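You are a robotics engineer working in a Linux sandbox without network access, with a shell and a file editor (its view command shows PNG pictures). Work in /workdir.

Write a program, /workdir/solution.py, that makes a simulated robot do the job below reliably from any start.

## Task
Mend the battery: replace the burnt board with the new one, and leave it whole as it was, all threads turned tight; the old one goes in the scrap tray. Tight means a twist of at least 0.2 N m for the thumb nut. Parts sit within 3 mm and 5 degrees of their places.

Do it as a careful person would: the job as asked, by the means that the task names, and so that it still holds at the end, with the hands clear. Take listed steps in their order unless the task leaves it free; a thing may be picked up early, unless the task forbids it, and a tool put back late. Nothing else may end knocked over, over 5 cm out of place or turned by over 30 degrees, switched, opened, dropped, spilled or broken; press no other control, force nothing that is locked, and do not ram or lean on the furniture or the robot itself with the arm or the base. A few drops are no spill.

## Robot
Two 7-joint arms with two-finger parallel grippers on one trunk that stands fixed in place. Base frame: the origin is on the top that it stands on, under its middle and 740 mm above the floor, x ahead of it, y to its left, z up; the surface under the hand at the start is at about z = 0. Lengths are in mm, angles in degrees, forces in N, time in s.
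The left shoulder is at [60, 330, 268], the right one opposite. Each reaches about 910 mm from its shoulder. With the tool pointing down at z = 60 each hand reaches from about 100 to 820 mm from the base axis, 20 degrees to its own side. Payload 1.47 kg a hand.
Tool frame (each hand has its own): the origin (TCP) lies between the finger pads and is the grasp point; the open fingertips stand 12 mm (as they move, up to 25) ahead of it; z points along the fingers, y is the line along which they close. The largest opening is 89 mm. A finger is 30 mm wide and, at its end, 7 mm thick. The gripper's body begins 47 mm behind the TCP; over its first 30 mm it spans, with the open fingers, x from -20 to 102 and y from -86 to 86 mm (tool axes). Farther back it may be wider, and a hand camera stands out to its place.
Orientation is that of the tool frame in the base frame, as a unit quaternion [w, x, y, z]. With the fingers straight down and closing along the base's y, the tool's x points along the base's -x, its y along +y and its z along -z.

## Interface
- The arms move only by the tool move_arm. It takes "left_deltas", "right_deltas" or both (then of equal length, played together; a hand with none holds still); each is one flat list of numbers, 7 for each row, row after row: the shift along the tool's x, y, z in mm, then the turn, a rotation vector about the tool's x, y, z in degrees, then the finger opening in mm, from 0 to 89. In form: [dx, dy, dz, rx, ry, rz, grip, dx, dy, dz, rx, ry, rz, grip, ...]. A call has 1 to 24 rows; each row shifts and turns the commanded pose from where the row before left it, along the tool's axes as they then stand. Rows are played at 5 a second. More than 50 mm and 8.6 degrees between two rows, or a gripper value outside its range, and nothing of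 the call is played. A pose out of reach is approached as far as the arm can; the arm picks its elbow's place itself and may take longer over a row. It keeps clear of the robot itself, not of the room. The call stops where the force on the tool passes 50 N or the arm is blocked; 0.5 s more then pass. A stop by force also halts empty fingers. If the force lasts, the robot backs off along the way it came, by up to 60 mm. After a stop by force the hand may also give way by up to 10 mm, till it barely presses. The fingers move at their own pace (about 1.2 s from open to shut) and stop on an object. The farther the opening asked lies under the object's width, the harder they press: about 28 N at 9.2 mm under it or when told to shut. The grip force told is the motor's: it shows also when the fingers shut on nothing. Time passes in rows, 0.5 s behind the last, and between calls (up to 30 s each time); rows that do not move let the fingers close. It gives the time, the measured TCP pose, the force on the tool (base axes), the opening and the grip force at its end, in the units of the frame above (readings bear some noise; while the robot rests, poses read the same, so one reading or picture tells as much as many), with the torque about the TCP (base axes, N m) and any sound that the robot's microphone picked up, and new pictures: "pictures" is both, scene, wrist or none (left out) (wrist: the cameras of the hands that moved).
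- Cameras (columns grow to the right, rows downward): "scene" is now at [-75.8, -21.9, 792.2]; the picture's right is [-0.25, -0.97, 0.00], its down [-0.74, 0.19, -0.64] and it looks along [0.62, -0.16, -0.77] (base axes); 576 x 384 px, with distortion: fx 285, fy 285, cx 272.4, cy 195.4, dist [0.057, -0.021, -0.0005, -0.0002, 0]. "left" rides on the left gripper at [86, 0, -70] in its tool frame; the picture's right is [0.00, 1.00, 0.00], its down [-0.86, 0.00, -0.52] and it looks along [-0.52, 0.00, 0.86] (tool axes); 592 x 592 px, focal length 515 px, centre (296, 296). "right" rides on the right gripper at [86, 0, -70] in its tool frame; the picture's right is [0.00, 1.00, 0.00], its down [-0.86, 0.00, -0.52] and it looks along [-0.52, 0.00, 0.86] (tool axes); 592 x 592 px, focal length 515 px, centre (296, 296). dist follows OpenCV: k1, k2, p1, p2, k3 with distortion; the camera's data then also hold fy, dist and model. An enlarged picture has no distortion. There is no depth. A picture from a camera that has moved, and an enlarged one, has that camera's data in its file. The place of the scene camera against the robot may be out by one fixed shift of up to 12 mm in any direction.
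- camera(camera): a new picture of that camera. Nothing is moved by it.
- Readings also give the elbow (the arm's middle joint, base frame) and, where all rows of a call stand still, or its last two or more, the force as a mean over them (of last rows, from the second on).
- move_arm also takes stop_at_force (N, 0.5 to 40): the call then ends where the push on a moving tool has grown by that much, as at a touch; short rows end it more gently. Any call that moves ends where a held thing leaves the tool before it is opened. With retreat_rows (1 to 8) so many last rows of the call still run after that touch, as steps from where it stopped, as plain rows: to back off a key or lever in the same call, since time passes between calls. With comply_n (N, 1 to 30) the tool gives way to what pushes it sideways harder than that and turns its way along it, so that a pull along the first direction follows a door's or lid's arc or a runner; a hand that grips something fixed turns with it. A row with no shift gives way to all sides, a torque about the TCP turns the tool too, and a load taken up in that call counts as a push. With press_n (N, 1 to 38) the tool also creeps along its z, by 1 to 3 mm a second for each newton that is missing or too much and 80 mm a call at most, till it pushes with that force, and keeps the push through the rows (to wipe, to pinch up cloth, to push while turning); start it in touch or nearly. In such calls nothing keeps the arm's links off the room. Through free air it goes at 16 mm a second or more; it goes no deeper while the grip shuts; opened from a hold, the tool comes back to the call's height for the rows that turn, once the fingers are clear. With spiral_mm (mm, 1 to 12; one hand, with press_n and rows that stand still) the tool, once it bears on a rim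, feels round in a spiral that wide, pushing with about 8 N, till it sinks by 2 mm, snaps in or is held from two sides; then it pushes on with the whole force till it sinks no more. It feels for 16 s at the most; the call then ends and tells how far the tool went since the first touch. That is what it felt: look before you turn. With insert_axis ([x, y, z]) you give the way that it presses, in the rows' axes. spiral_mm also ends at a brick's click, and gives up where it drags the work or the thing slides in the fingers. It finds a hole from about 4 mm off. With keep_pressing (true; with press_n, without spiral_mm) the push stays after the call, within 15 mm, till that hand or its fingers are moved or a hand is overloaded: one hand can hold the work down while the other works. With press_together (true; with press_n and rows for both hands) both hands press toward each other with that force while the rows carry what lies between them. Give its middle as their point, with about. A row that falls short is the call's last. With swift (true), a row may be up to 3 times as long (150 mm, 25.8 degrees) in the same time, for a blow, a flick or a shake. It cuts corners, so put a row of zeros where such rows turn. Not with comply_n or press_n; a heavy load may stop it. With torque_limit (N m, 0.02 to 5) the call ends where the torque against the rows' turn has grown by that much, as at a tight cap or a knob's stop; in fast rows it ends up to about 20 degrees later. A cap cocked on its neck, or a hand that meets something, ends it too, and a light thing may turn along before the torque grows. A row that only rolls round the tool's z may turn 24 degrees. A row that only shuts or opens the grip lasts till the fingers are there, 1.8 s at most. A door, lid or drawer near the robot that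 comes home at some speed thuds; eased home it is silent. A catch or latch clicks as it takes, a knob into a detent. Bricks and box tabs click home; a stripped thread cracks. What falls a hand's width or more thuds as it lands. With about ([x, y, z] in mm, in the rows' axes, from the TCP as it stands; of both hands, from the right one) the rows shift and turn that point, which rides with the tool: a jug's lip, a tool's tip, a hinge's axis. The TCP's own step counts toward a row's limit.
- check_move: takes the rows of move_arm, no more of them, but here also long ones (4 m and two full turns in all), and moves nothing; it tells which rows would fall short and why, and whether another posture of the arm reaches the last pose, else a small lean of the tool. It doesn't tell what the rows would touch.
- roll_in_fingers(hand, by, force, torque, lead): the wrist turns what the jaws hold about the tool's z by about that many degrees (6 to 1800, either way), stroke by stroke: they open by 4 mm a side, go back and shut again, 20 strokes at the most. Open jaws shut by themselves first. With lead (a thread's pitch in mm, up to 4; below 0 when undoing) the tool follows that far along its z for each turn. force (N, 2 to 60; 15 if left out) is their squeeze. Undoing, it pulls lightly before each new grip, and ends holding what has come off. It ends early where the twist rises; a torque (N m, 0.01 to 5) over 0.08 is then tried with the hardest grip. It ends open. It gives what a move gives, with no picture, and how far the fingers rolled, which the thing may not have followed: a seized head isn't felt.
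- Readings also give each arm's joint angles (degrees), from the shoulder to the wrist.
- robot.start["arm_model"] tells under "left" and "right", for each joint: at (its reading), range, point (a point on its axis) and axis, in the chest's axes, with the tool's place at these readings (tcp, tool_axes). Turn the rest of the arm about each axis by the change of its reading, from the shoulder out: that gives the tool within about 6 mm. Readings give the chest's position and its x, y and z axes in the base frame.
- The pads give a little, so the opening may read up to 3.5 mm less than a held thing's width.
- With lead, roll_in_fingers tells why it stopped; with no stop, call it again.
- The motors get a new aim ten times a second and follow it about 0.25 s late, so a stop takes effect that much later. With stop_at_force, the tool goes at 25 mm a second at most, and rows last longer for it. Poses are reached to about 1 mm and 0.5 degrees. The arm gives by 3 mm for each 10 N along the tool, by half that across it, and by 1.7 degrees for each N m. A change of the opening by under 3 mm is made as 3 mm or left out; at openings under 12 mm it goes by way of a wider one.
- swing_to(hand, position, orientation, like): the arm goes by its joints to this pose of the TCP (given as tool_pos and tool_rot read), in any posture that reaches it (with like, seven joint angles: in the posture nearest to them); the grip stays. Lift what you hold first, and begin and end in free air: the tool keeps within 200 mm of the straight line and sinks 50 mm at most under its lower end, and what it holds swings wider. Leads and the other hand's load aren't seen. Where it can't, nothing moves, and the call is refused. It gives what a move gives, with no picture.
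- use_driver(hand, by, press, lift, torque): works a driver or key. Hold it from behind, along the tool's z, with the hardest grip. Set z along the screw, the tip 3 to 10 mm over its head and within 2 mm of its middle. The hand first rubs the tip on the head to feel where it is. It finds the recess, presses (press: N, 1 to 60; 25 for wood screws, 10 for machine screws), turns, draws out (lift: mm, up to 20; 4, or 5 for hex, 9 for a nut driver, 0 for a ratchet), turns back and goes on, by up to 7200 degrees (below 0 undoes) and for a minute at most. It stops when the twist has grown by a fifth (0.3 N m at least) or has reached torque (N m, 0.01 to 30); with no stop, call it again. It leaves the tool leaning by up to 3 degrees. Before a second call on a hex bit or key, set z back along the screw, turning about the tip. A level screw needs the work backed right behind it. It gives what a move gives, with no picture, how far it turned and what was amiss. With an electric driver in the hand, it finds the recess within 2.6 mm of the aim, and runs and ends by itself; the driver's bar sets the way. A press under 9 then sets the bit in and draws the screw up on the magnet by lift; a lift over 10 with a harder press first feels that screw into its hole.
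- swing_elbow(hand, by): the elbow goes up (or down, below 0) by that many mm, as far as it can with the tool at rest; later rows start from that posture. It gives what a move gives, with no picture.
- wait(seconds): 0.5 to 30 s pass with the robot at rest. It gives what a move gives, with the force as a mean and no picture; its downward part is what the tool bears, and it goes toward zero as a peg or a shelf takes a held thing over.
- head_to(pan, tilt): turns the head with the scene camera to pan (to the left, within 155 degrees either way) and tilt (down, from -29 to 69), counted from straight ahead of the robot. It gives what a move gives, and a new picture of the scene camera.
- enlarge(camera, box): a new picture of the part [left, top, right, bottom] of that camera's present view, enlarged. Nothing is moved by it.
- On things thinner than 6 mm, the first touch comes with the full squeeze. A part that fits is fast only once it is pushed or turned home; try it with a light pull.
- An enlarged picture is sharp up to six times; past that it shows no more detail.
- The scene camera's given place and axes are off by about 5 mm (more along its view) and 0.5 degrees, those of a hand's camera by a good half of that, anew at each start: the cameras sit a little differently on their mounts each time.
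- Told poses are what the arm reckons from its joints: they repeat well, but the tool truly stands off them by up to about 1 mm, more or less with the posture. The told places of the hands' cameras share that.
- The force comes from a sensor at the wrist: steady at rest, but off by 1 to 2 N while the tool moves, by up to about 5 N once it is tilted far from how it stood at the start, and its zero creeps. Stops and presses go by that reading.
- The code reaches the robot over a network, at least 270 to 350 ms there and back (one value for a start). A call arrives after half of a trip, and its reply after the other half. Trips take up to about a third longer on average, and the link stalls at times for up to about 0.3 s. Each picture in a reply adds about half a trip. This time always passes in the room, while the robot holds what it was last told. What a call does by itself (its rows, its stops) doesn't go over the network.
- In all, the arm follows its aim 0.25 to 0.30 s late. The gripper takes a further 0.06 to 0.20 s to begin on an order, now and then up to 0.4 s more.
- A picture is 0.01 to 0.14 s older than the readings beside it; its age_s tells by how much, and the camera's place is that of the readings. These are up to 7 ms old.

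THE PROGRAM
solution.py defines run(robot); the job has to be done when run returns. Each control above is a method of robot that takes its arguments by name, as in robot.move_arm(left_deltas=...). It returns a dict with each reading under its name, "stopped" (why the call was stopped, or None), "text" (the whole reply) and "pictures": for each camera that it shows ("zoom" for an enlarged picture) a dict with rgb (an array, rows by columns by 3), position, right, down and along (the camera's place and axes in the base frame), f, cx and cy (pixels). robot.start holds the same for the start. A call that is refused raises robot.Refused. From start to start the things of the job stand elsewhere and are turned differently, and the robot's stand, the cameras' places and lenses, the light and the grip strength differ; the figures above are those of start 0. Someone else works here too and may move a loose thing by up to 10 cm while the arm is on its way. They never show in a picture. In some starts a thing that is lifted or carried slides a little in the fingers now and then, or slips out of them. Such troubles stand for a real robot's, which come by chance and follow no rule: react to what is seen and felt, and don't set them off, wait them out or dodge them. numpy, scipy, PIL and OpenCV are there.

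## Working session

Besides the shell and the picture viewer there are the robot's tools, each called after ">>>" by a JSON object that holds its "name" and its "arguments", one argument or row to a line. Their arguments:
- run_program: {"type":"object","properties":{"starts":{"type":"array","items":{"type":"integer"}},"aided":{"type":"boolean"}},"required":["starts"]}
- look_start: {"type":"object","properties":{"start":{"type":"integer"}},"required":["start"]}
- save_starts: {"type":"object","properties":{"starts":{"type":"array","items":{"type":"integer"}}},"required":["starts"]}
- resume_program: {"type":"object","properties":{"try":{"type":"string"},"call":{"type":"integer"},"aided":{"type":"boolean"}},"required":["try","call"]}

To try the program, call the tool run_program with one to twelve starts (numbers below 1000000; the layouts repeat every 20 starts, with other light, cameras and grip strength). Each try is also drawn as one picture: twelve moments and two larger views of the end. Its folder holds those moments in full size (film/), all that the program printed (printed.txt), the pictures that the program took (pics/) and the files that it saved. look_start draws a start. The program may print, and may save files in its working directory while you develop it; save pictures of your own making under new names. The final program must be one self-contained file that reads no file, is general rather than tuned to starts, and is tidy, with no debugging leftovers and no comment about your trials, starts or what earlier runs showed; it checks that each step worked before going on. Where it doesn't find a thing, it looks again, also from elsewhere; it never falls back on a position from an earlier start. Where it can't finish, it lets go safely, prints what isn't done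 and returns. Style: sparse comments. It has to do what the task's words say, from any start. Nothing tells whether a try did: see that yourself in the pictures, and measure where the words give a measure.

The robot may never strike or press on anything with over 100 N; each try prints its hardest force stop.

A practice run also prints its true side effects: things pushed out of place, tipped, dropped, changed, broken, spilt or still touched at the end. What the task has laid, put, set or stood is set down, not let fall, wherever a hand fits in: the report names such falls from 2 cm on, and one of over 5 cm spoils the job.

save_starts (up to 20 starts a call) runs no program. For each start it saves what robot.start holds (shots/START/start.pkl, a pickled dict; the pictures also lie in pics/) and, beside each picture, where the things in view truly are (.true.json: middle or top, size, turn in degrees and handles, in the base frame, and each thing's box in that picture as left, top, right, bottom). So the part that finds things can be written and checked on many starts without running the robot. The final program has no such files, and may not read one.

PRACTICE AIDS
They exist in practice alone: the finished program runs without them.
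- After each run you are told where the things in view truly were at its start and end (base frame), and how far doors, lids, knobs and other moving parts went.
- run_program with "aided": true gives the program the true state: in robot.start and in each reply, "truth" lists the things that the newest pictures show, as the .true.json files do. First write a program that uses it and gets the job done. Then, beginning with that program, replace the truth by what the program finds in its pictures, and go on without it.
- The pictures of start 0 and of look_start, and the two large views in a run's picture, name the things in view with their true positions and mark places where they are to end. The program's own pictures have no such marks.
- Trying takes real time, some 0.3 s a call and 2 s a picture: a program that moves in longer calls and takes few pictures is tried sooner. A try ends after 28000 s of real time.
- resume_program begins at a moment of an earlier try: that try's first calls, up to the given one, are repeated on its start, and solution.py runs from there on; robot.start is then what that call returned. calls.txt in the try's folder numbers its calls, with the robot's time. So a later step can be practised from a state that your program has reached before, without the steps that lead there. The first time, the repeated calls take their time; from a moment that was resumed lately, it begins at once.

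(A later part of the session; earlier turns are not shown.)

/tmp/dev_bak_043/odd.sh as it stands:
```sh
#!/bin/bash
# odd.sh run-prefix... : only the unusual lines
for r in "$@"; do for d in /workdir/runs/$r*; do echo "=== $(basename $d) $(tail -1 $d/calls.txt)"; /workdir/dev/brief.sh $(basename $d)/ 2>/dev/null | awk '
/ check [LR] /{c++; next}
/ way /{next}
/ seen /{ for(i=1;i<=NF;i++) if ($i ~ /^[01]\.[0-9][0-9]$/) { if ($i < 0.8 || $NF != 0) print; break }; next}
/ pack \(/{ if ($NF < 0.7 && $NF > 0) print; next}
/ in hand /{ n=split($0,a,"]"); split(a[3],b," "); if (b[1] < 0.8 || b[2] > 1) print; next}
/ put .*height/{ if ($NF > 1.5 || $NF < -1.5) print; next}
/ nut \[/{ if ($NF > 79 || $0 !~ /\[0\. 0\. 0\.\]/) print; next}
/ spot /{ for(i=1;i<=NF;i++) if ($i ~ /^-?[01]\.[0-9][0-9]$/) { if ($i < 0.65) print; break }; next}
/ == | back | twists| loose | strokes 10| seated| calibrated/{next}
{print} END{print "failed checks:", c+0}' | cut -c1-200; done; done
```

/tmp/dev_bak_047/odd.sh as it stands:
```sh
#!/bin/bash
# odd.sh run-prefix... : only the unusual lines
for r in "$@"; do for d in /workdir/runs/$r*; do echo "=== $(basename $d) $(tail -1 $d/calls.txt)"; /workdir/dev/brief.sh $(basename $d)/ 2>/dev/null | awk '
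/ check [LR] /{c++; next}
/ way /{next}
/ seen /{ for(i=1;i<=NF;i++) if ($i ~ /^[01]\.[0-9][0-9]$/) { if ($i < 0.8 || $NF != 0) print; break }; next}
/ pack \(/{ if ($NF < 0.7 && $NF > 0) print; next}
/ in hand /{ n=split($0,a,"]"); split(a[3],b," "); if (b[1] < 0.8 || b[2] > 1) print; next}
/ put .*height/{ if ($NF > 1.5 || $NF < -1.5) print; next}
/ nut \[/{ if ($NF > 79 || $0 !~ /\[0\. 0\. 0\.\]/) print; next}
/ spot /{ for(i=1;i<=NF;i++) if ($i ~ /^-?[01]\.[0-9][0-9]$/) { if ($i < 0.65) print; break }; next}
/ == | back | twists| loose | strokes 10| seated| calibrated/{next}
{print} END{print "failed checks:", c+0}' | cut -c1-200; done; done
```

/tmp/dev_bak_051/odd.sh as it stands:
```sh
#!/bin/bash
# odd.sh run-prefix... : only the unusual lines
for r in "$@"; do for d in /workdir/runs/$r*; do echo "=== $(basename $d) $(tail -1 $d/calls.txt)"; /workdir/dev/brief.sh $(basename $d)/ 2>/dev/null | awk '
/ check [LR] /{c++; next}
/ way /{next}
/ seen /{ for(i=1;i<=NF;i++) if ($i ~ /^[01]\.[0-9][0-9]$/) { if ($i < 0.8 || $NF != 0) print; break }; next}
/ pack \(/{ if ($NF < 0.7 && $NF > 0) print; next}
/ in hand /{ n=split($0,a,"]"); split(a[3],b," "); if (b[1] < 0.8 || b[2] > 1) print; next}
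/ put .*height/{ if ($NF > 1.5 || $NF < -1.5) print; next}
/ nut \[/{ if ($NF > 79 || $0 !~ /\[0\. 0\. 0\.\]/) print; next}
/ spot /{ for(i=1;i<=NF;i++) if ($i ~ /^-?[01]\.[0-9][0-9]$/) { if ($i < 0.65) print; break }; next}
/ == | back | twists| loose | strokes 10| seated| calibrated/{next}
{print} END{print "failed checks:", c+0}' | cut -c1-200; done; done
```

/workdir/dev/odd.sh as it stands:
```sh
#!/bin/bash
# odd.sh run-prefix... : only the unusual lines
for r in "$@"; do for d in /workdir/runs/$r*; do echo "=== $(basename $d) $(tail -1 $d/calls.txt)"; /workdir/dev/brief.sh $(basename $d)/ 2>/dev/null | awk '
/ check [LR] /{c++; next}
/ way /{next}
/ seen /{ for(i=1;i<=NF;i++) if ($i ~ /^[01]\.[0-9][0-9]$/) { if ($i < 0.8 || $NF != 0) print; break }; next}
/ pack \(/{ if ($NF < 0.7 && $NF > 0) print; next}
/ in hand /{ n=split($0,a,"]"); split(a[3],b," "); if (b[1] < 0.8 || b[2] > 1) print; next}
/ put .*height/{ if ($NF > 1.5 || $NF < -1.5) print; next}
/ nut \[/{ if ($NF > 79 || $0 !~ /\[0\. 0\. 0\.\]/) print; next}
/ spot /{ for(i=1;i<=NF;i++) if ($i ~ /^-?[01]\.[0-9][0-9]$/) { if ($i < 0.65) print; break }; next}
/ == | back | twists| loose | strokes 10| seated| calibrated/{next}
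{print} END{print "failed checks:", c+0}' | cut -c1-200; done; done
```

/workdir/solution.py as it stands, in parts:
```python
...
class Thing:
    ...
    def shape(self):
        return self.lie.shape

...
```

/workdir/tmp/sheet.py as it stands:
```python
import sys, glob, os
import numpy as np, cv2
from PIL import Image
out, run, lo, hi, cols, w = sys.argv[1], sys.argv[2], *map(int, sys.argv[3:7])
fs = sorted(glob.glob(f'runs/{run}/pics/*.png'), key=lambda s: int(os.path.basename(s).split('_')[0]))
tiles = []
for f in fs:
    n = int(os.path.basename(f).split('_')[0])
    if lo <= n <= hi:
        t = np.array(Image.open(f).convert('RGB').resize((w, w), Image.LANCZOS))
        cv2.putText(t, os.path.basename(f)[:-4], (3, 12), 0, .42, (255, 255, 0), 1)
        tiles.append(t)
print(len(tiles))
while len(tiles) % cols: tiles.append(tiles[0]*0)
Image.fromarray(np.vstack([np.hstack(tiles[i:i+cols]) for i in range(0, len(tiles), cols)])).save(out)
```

```bash
cd /workdir && cp tmp/final_v4.py solution.py && cmp solution.py runs/068_start871/solution.py && echo "final restored"; for d in runs/069_*; do echo "== $d"; grep -nE "left the tool|Missing|lost|slip" $d/log.txt | cut -c1-170 | head -6; done; dev/odd.sh 069 | cut -c1-190 | head -90
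```

```text
final restored
== runs/069_start745
== runs/069_start754
== runs/069_start766
== runs/069_start775
531:#280 move_ R  t514 n24 g13.2 p[352.0,109.3,156.2] yaw40.7 tilt0.3 q[24,17,35,110,-12,55,24] F[0.2,0.1,0.1] Mz0.00 gap13.3/0 heard: thud / stopped in row 8 (right hand
== runs/069_start796
== runs/069_start829
== runs/069_start838
== runs/069_start871
794:#410 move_ R  t758 n17 g13.2 p[210.3,109.1,150.7] yaw155.0 tilt8.1 q[42,4,26,125,7,50,-91] F[0.6,-0.8,-0.3] Mz0.00 gap12.8/0 heard: thud / stopped in row 6 (right han
1104:#488 move_ R  t929 n3 g13.2 p[340.7,-64.6,43.8] yaw-89.9 tilt25.0 q[37,2,4,152,67,19,67] F[-0.1,0.4,-0.6] Mz0.02 gap12.8/0 stopped in row 3 (right hand): the held th
=== 069_start745 372 789.0 s move_arm
#116 put thumb nut [0. 0. 0.] height 2.15
#161 in hand burnt board [ 0.37 -0.1 0.35] [-0.09 -0.13 0.2 ] 0.82 6 (850.5 -112.8 81.8|-6.9 0.2)
#262 turns 6.04
#317 in hand thumb nut [-1.44 -0.53 0.56] [-0.04 -0.08 0. ] 0.78 6 (640.8 -37.3 149.1|-123.1 0.1)
#348 turns 6.02
#370 closed 0.86
failed checks: 0
=== 069_start754 435 865.0 s move_arm
#130 put thumb nut [0. 0. 0.] height 2.40
#235 in hand hatch [-0.41 0.85 0.04] [-0.25 -0.08 0.09] 0.83 4 (257.1 30.2 138.4|-89.8 0.6)
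#260 MISSING thumb nut
#310 turns 5.97
#377 turns 6.01
#433 closed 0.95
failed checks: 0
=== 069_start766 347 716.0 s move_arm
#123 in hand hatch [-0.76 -0.63 -0.5 ] [0.04 0.01 0.07] 0.77 6 (479.5 239.4 69.9|-149.9 0.2)
#198 in hand hatch [-0.06 -0.6 -0.55] [0.43 0.16 0. ] 0.72 6 (529.8 38.2 137.3|-179.7 0.5)
#256 turns 6.06
#323 turns 6.02
#345 closed 0.86
failed checks: 0
=== 069_start775 427 817.1 s move_arm
#177 put burnt board [0. 0. 0.] height 7.52
#234 in hand new board [ 0.21 -0.9 -9.24] [ 0.25 -5.95 0.03] 0.98 2 (258.3 -39.0 104.6|-89.8 6.1)
#258 in hand hatch [ 0.19 -0.85 -6.38] [ 0.47 0. -0.11] 0.85 2 (257.7 -68.4 131.9|-89.9 0.7)
#280 move_ R t514 n24 g13.2 p[352.0,109.3,156.2] yaw40.7 tilt0.3 q[24,17,35,110,-12,55,24] F[0.2,0.1,0.1] Mz0.00 gap13.3/0 heard: thud / stopped in row 8 (right hand): the held thing left th
#280 MISSING thumb nut
#334 turns 5.99
#403 turns 6.01
#425 closed 0.95
failed checks: 35
=== 069_start796 350 752.6 s move_arm
#151 in hand burnt board [-0.14 0.57 -0.01] [-0.08 -0.74 0.15] 0.82 6 (822.1 -117.3 81.1|-19.6 0.7)
#198 pack (539.8 -39.4 0.0|-0.0 0.0) 0.10
#257 turns 6.02
#295 in hand thumb nut [ 0.98 -1.01 0.59] [ 0.29 0.12 -0. ] 0.72 6 (639.7 -38.0 148.6|-123.5 0.4)
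#326 turns 6.01
#348 closed 0.95
failed checks: 0
=== 069_start829 369 781.4 s move_arm
#61 in hand thumb nut [-0.5 -0.72 7.16] [0.11 0.07 0. ] 0.97 3 (539.4 -159.6 68.7|-90.0 0.0)
#66 put thumb nut [0. 0. 0.] height 5.06
#178 MISSING new board
#278 turns 6.05
#315 in hand thumb nut [1.27 0.92 0.21] [ 0.15 -0.21 0. ] 0.82 6 (635.0 -36.1 148.1|57.2 0.4)
#345 turns 6.01
#367 closed 0.91
failed checks: 0
=== 069_start838 435 859.5 s move_arm
#1 spot new board 0.42 (680.0 151.7 0.0|89.1 0.0)
#88 in hand thumb nut [-0.15 0.05 1.51] [-0.05 1.14 0. ] 0.61 6 (280.0 -59.5 70.3|0.1 1.2)
#289 turns 5.99
#360 turns 6.00
#433 closed 0.92
failed checks: 3
=== 069_start871 597 1160.1 s move_arm
#1 spot pack 0.56 (259.0 260.7 0.0|-95.3 0.0)
#99 put thumb nut [0. 0. 0.] height 3.50
#146 put thumb nut [0. 0. 0.] height 1.64
#199 seen burnt board 0.79 (260.1 230.4 50.4|-89.8 0.0) 0
#218 put burnt board [0. 0. 0.] height 3.18
#281 MISSING thumb nut
#335 turns 6.00
#410 move_ R t758 n17 g13.2 p[210.3,109.1,150.7] yaw155.0 tilt8.1 q[42,4,26,125,7,50,-91] F[0.6,-0.8,-0.3] Mz0.00 gap12.8/0 heard: thud / stopped in row 6 (right hand): the held thing left t
#410 MISSING thumb nut
#414 seen thumb nut 1.00 (223.3 88.5 0.0|-0.0 0.0) 1
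#417 seen thumb nut 0.74 (223.8 87.8 -0.0|3.1 0.0) 0
#421 seen thumb nut 0.92 (223.2 88.2 0.1|0.0 0.0) 1
#425 seen thumb nut 0.70 (223.3 88.0 0.0|0.0 0.0) 0
#429 seen thumb nut 0.92 (223.1 88.4 0.0|30.9 0.0) 1
#433 MISSING thumb nut
#437 seen thumb nut 1.00 (223.2 88.6 0.0|0.0 0.0) 1
#440 seen thumb nut 0.78 (223.8 87.7 -0.0|-0.0 0.0) 0
#444 seen thumb nut 0.72 (223.0 88.4 -0.1|0.5 0.0) 0
#457 in hand thumb nut [ 2.81 -0.17 -2.51] [ 0.72 -11.31 0.06] 0.43 6 (320.6 18.1 63.5|-179.6 11.1)
#470 seen thumb nut 0.94 (320.3 42.3 0.1|0.0 0.0) 1
#474 seen thumb nut 0.84 (319.5 40.4 0.0|-0.0 0.0) 1
#488 move_ R t929 n3 g13.2 p[340.7,-64.6,43.8] yaw-89.9 tilt25.0 q[37,2,4,152,67,19,67] F[-0.1,0.4,-0.6] Mz0.02 gap12.8/0 stopped in row 3 (right hand): the held thing left the tool; the com
#488 MISSING thumb nut
#492 seen thumb nut 0.86 (340.9 -40.9 -0.1|-89.8 0.0) 2
#496 seen thumb nut 0.89 (340.3 -40.9 -0.2|-91.0 0.0) 2
#518 seen thumb nut 0.35 (341.9 -50.3 0.1|30.9 0.0) 0
#573 turns 6.02
#595 closed 0.97
failed checks: 58
```

>>> {"name": "run_program", "arguments": {
  "starts": [1004,1011,1018,1033],
  "aided": false
}}

```text
start 1004: the program ran to its end; ended at 847 s after 416 calls; force stops 0; side effects: none; picture: runs/070_start1004/film.png
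truly, at the start (base frame, mm): new board middle [43.0, 207.0, 8.0], turned -151.0 degrees; service hatch middle [260.0, -20.0, 79.0], turned -90.0 degrees; thumb nut middle [260.0, 50.0, 79.0], turned -90.0 degrees; thumb nut middle [260.0, -90.0, 79.0], turned -90.0 degrees; scrap top [268.0, -262.0, 4.0], turned -79.0 degrees; leaflet middle [565.0, -12.0, 133.0], turned -78.0 degrees; scooter pack middle [260.0, 10.0, 44.0], turned -90.0 degrees; scrap tray middle [268.0, -262.0, 15.0], turned -79.0 degrees
truly, at the end (base frame, mm): new board middle [260.0, -21.0, 58.0], turned -90.0 degrees; service hatch middle [261.0, -20.0, 78.0], turned -90.0 degrees; thumb nut middle [261.0, 50.0, 79.0], turned 153.0 degrees; thumb nut middle [261.0, -90.0, 79.0], turned -69.0 degrees; burnt board middle [269.0, -269.0, 12.0], turned -79.0 degrees; scrap top [268.0, -262.0, 4.0], turned -79.0 degrees; scooter pack middle [261.0, 10.0, 44.0], turned -90.0 degrees; leaflet middle [566.0, -12.0, 133.0], turned -78.0 degrees; scrap tray middle [268.0, -262.0, 15.0], turned -79.0 degrees
The new board is in, the pack is closed with both nuts tight, and the burnt board is in the tray.

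start 1011: the program ran to its end; ended at 970 s after 540 calls; force stops 0; side effects: none; picture: runs/070_start1011/film.png
truly, at the start (base frame, mm): service hatch middle [260.0, 230.0, 79.0], turned -90.0 degrees; thumb nut middle [260.0, 300.0, 79.0], turned -90.0 degrees; thumb nut middle [260.0, 160.0, 79.0], turned -90.0 degrees; scrap top [164.0, -11.0, 4.0], turned -116.0 degrees; leaflet middle [512.0, 282.0, 133.0], turned -92.0 degrees; scooter pack middle [260.0, 260.0, 44.0], turned -90.0 degrees; scrap tray middle [164.0, -11.0, 15.0], turned -116.0 degrees
truly, at the end (base frame, mm): service hatch middle [260.0, 230.0, 78.0], turned -90.0 degrees; thumb nut middle [260.0, 300.0, 79.0], turned -51.0 degrees; thumb nut middle [260.0, 160.0, 79.0], turned 70.0 degrees; burnt board middle [164.0, -10.0, 12.0], turned 64.0 degrees; scrap top [164.0, -11.0, 4.0], turned -116.0 degrees; scooter pack middle [260.0, 260.0, 44.0], turned -90.0 degrees; leaflet middle [512.0, 282.0, 133.0], turned -92.0 degrees; scrap tray middle [164.0, -11.0, 15.0], turned -116.0 degrees
The new board is in, the pack is closed with both nuts tight, and the burnt board is in the tray.

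start 1018: the program ran to its end; ended at 870 s after 433 calls; force stops 0; side effects: none; picture: runs/070_start1018/film.png
truly, at the start (base frame, mm): service hatch middle [260.0, 130.0, 79.0], turned -90.0 degrees; thumb nut middle [260.0, 200.0, 79.0], turned -90.0 degrees; thumb nut middle [260.0, 60.0, 79.0], turned -90.0 degrees; scrap top [152.0, -72.0, 4.0], turned -86.0 degrees; leaflet middle [506.0, 106.0, 133.0], turned -91.0 degrees; scooter pack middle [260.0, 160.0, 44.0], turned -90.0 degrees; scrap tray middle [152.0, -72.0, 15.0], turned -86.0 degrees
truly, at the end (base frame, mm): service hatch middle [260.0, 129.0, 78.0], turned -90.0 degrees; thumb nut middle [260.0, 199.0, 79.0], turned -106.0 degrees; thumb nut middle [259.0, 59.0, 79.0], turned 153.0 degrees; burnt board middle [138.0, -68.0, 12.0], turned -81.0 degrees; scrap top [138.0, -73.0, 4.0], turned -81.0 degrees; scooter pack middle [260.0, 159.0, 44.0], turned -90.0 degrees; leaflet middle [506.0, 106.0, 133.0], turned -91.0 degrees; scrap tray middle [138.0, -73.0, 15.0], turned -81.0 degrees
The new board is in, the pack is closed with both nuts tight, and the burnt board is in the tray.

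start 1033: the program ran to its end; ended at 845 s after 383 calls; force stops 0; side effects: none; picture: runs/070_start1033/film.png
truly, at the start (base frame, mm): new board middle [241.0, 285.0, 8.0], turned -114.0 degrees; service hatch middle [260.0, 30.0, 79.0], turned -90.0 degrees; thumb nut middle [260.0, 100.0, 79.0], turned -90.0 degrees; thumb nut middle [260.0, -40.0, 79.0], turned -90.0 degrees; scrap top [272.0, -278.0, 4.0], turned -69.0 degrees; leaflet middle [512.0, -76.0, 133.0], turned -81.0 degrees; scooter pack middle [260.0, 60.0, 44.0], turned -90.0 degrees; scrap tray middle [272.0, -278.0, 15.0], turned -69.0 degrees
truly, at the end (base frame, mm): service hatch middle [261.0, 30.0, 78.0], turned -90.0 degrees; thumb nut middle [261.0, 99.0, 79.0], turned -86.0 degrees; thumb nut middle [261.0, -41.0, 79.0], turned -67.0 degrees; burnt board middle [274.0, -282.0, 12.0], turned -69.0 degrees; scrap top [272.0, -278.0, 4.0], turned -69.0 degrees; scooter pack middle [261.0, 59.0, 44.0], turned -90.0 degrees; leaflet middle [512.0, -76.0, 133.0], turned -81.0 degrees; scrap tray middle [272.0, -278.0, 15.0], turned -69.0 degrees
The new board is in, the pack is closed with both nuts tight, and the burnt board is in the tray.
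```

```bash
cd /workdir && for r in 1004 1011 1018 1033; do python3 tmp/sheet.py tmp/t_$r.png 070_start$r 50 900 14 118 >/dev/null; done
python3 - <<'EOF'
from PIL import Image
import numpy as np, cv2
parts=[]
for n in (1004,1011,1018,1033):
    im=np.array(Image.open(f'/workdir/tmp/t_{n}.png'))
    bar=np.full((16,im.shape[1],3),255,'u1'); cv2.putText(bar,str(n),(2,13),0,.5,(0,0,0),1)
    parts+=[bar,im]
Image.fromarray(np.vstack(parts)).save('/workdir/tmp/g3.png')
EOF
cmp solution.py tmp/final_v4.py && cmp solution.py runs/070_start1033/solution.py && echo final; grep -cE 'log\(|spy|truth|open\(|dbg' solution.py
```

```text
final
0
```

View /workdir/tmp/g3.png

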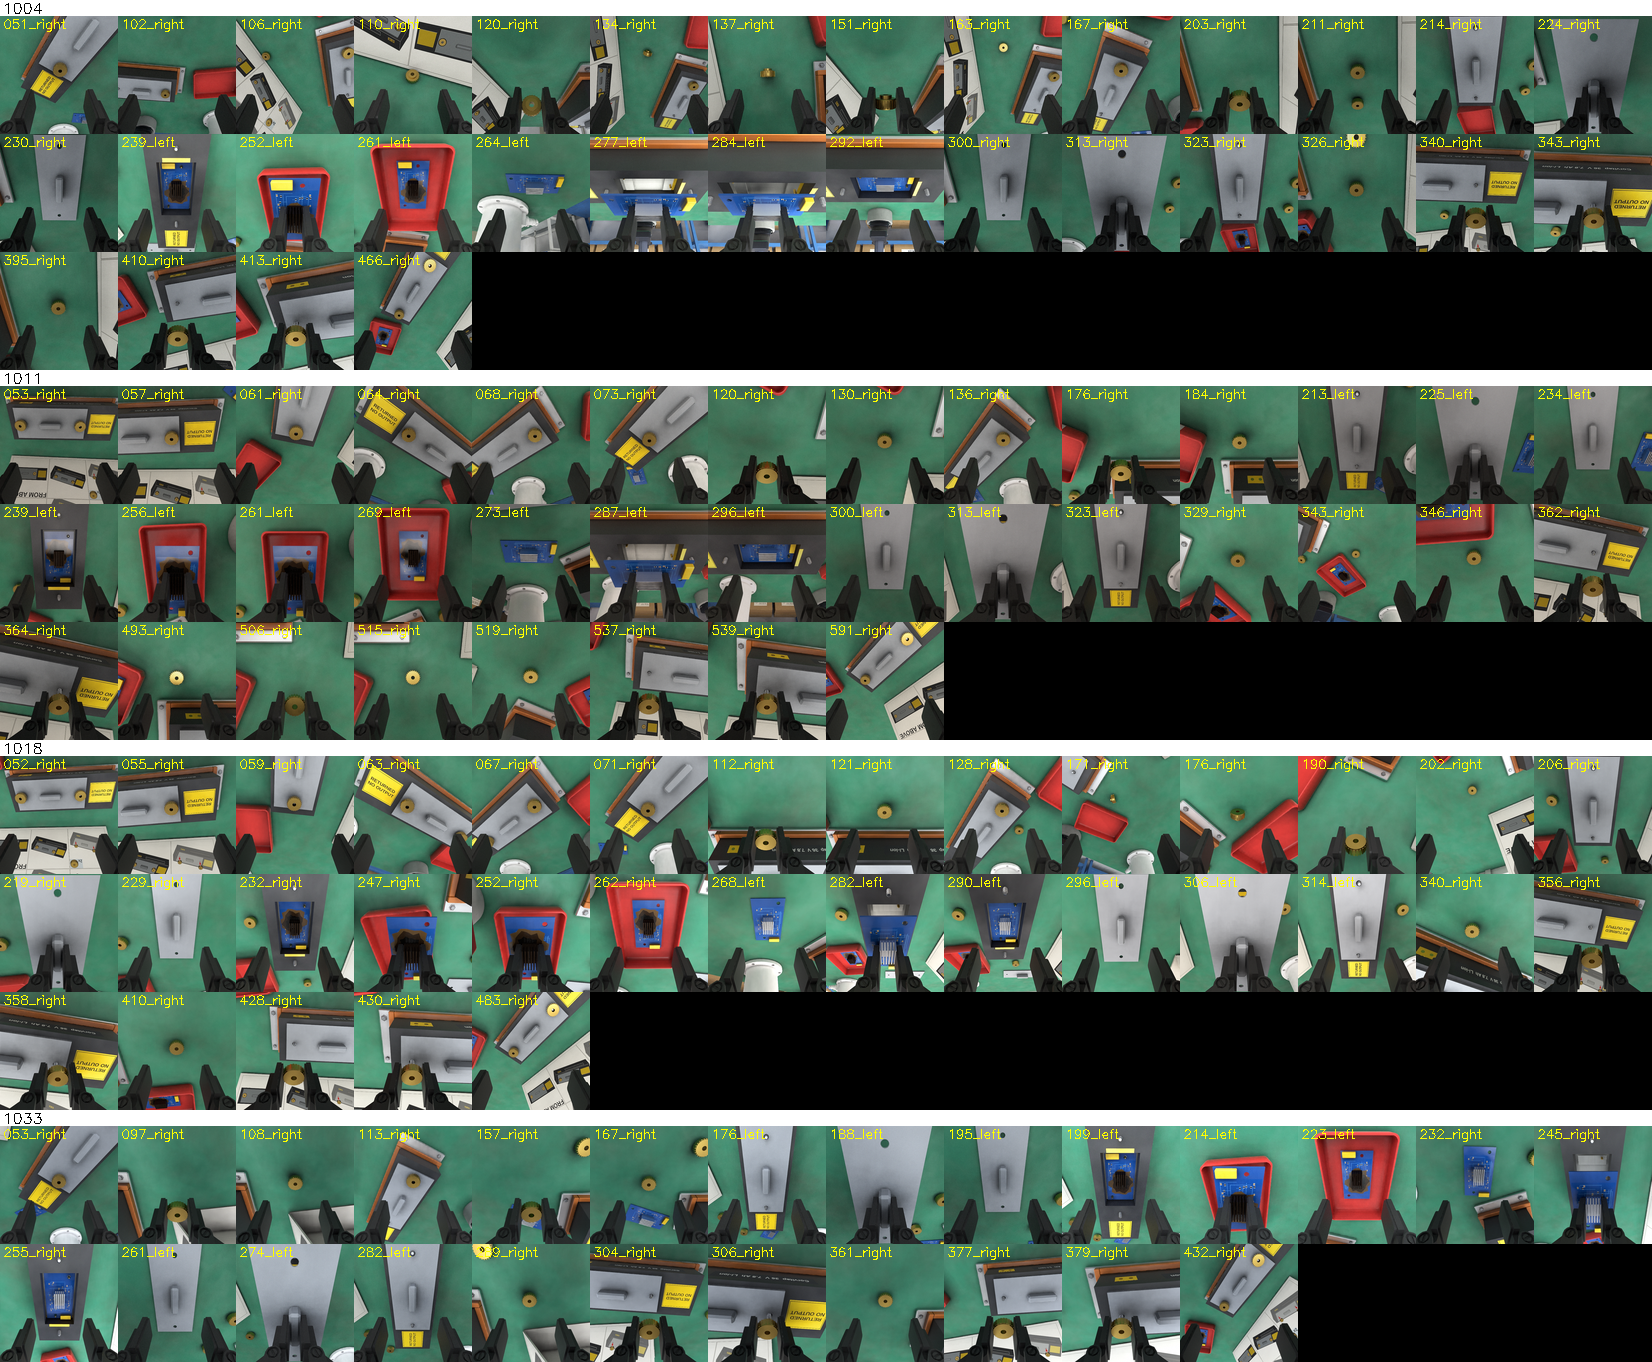

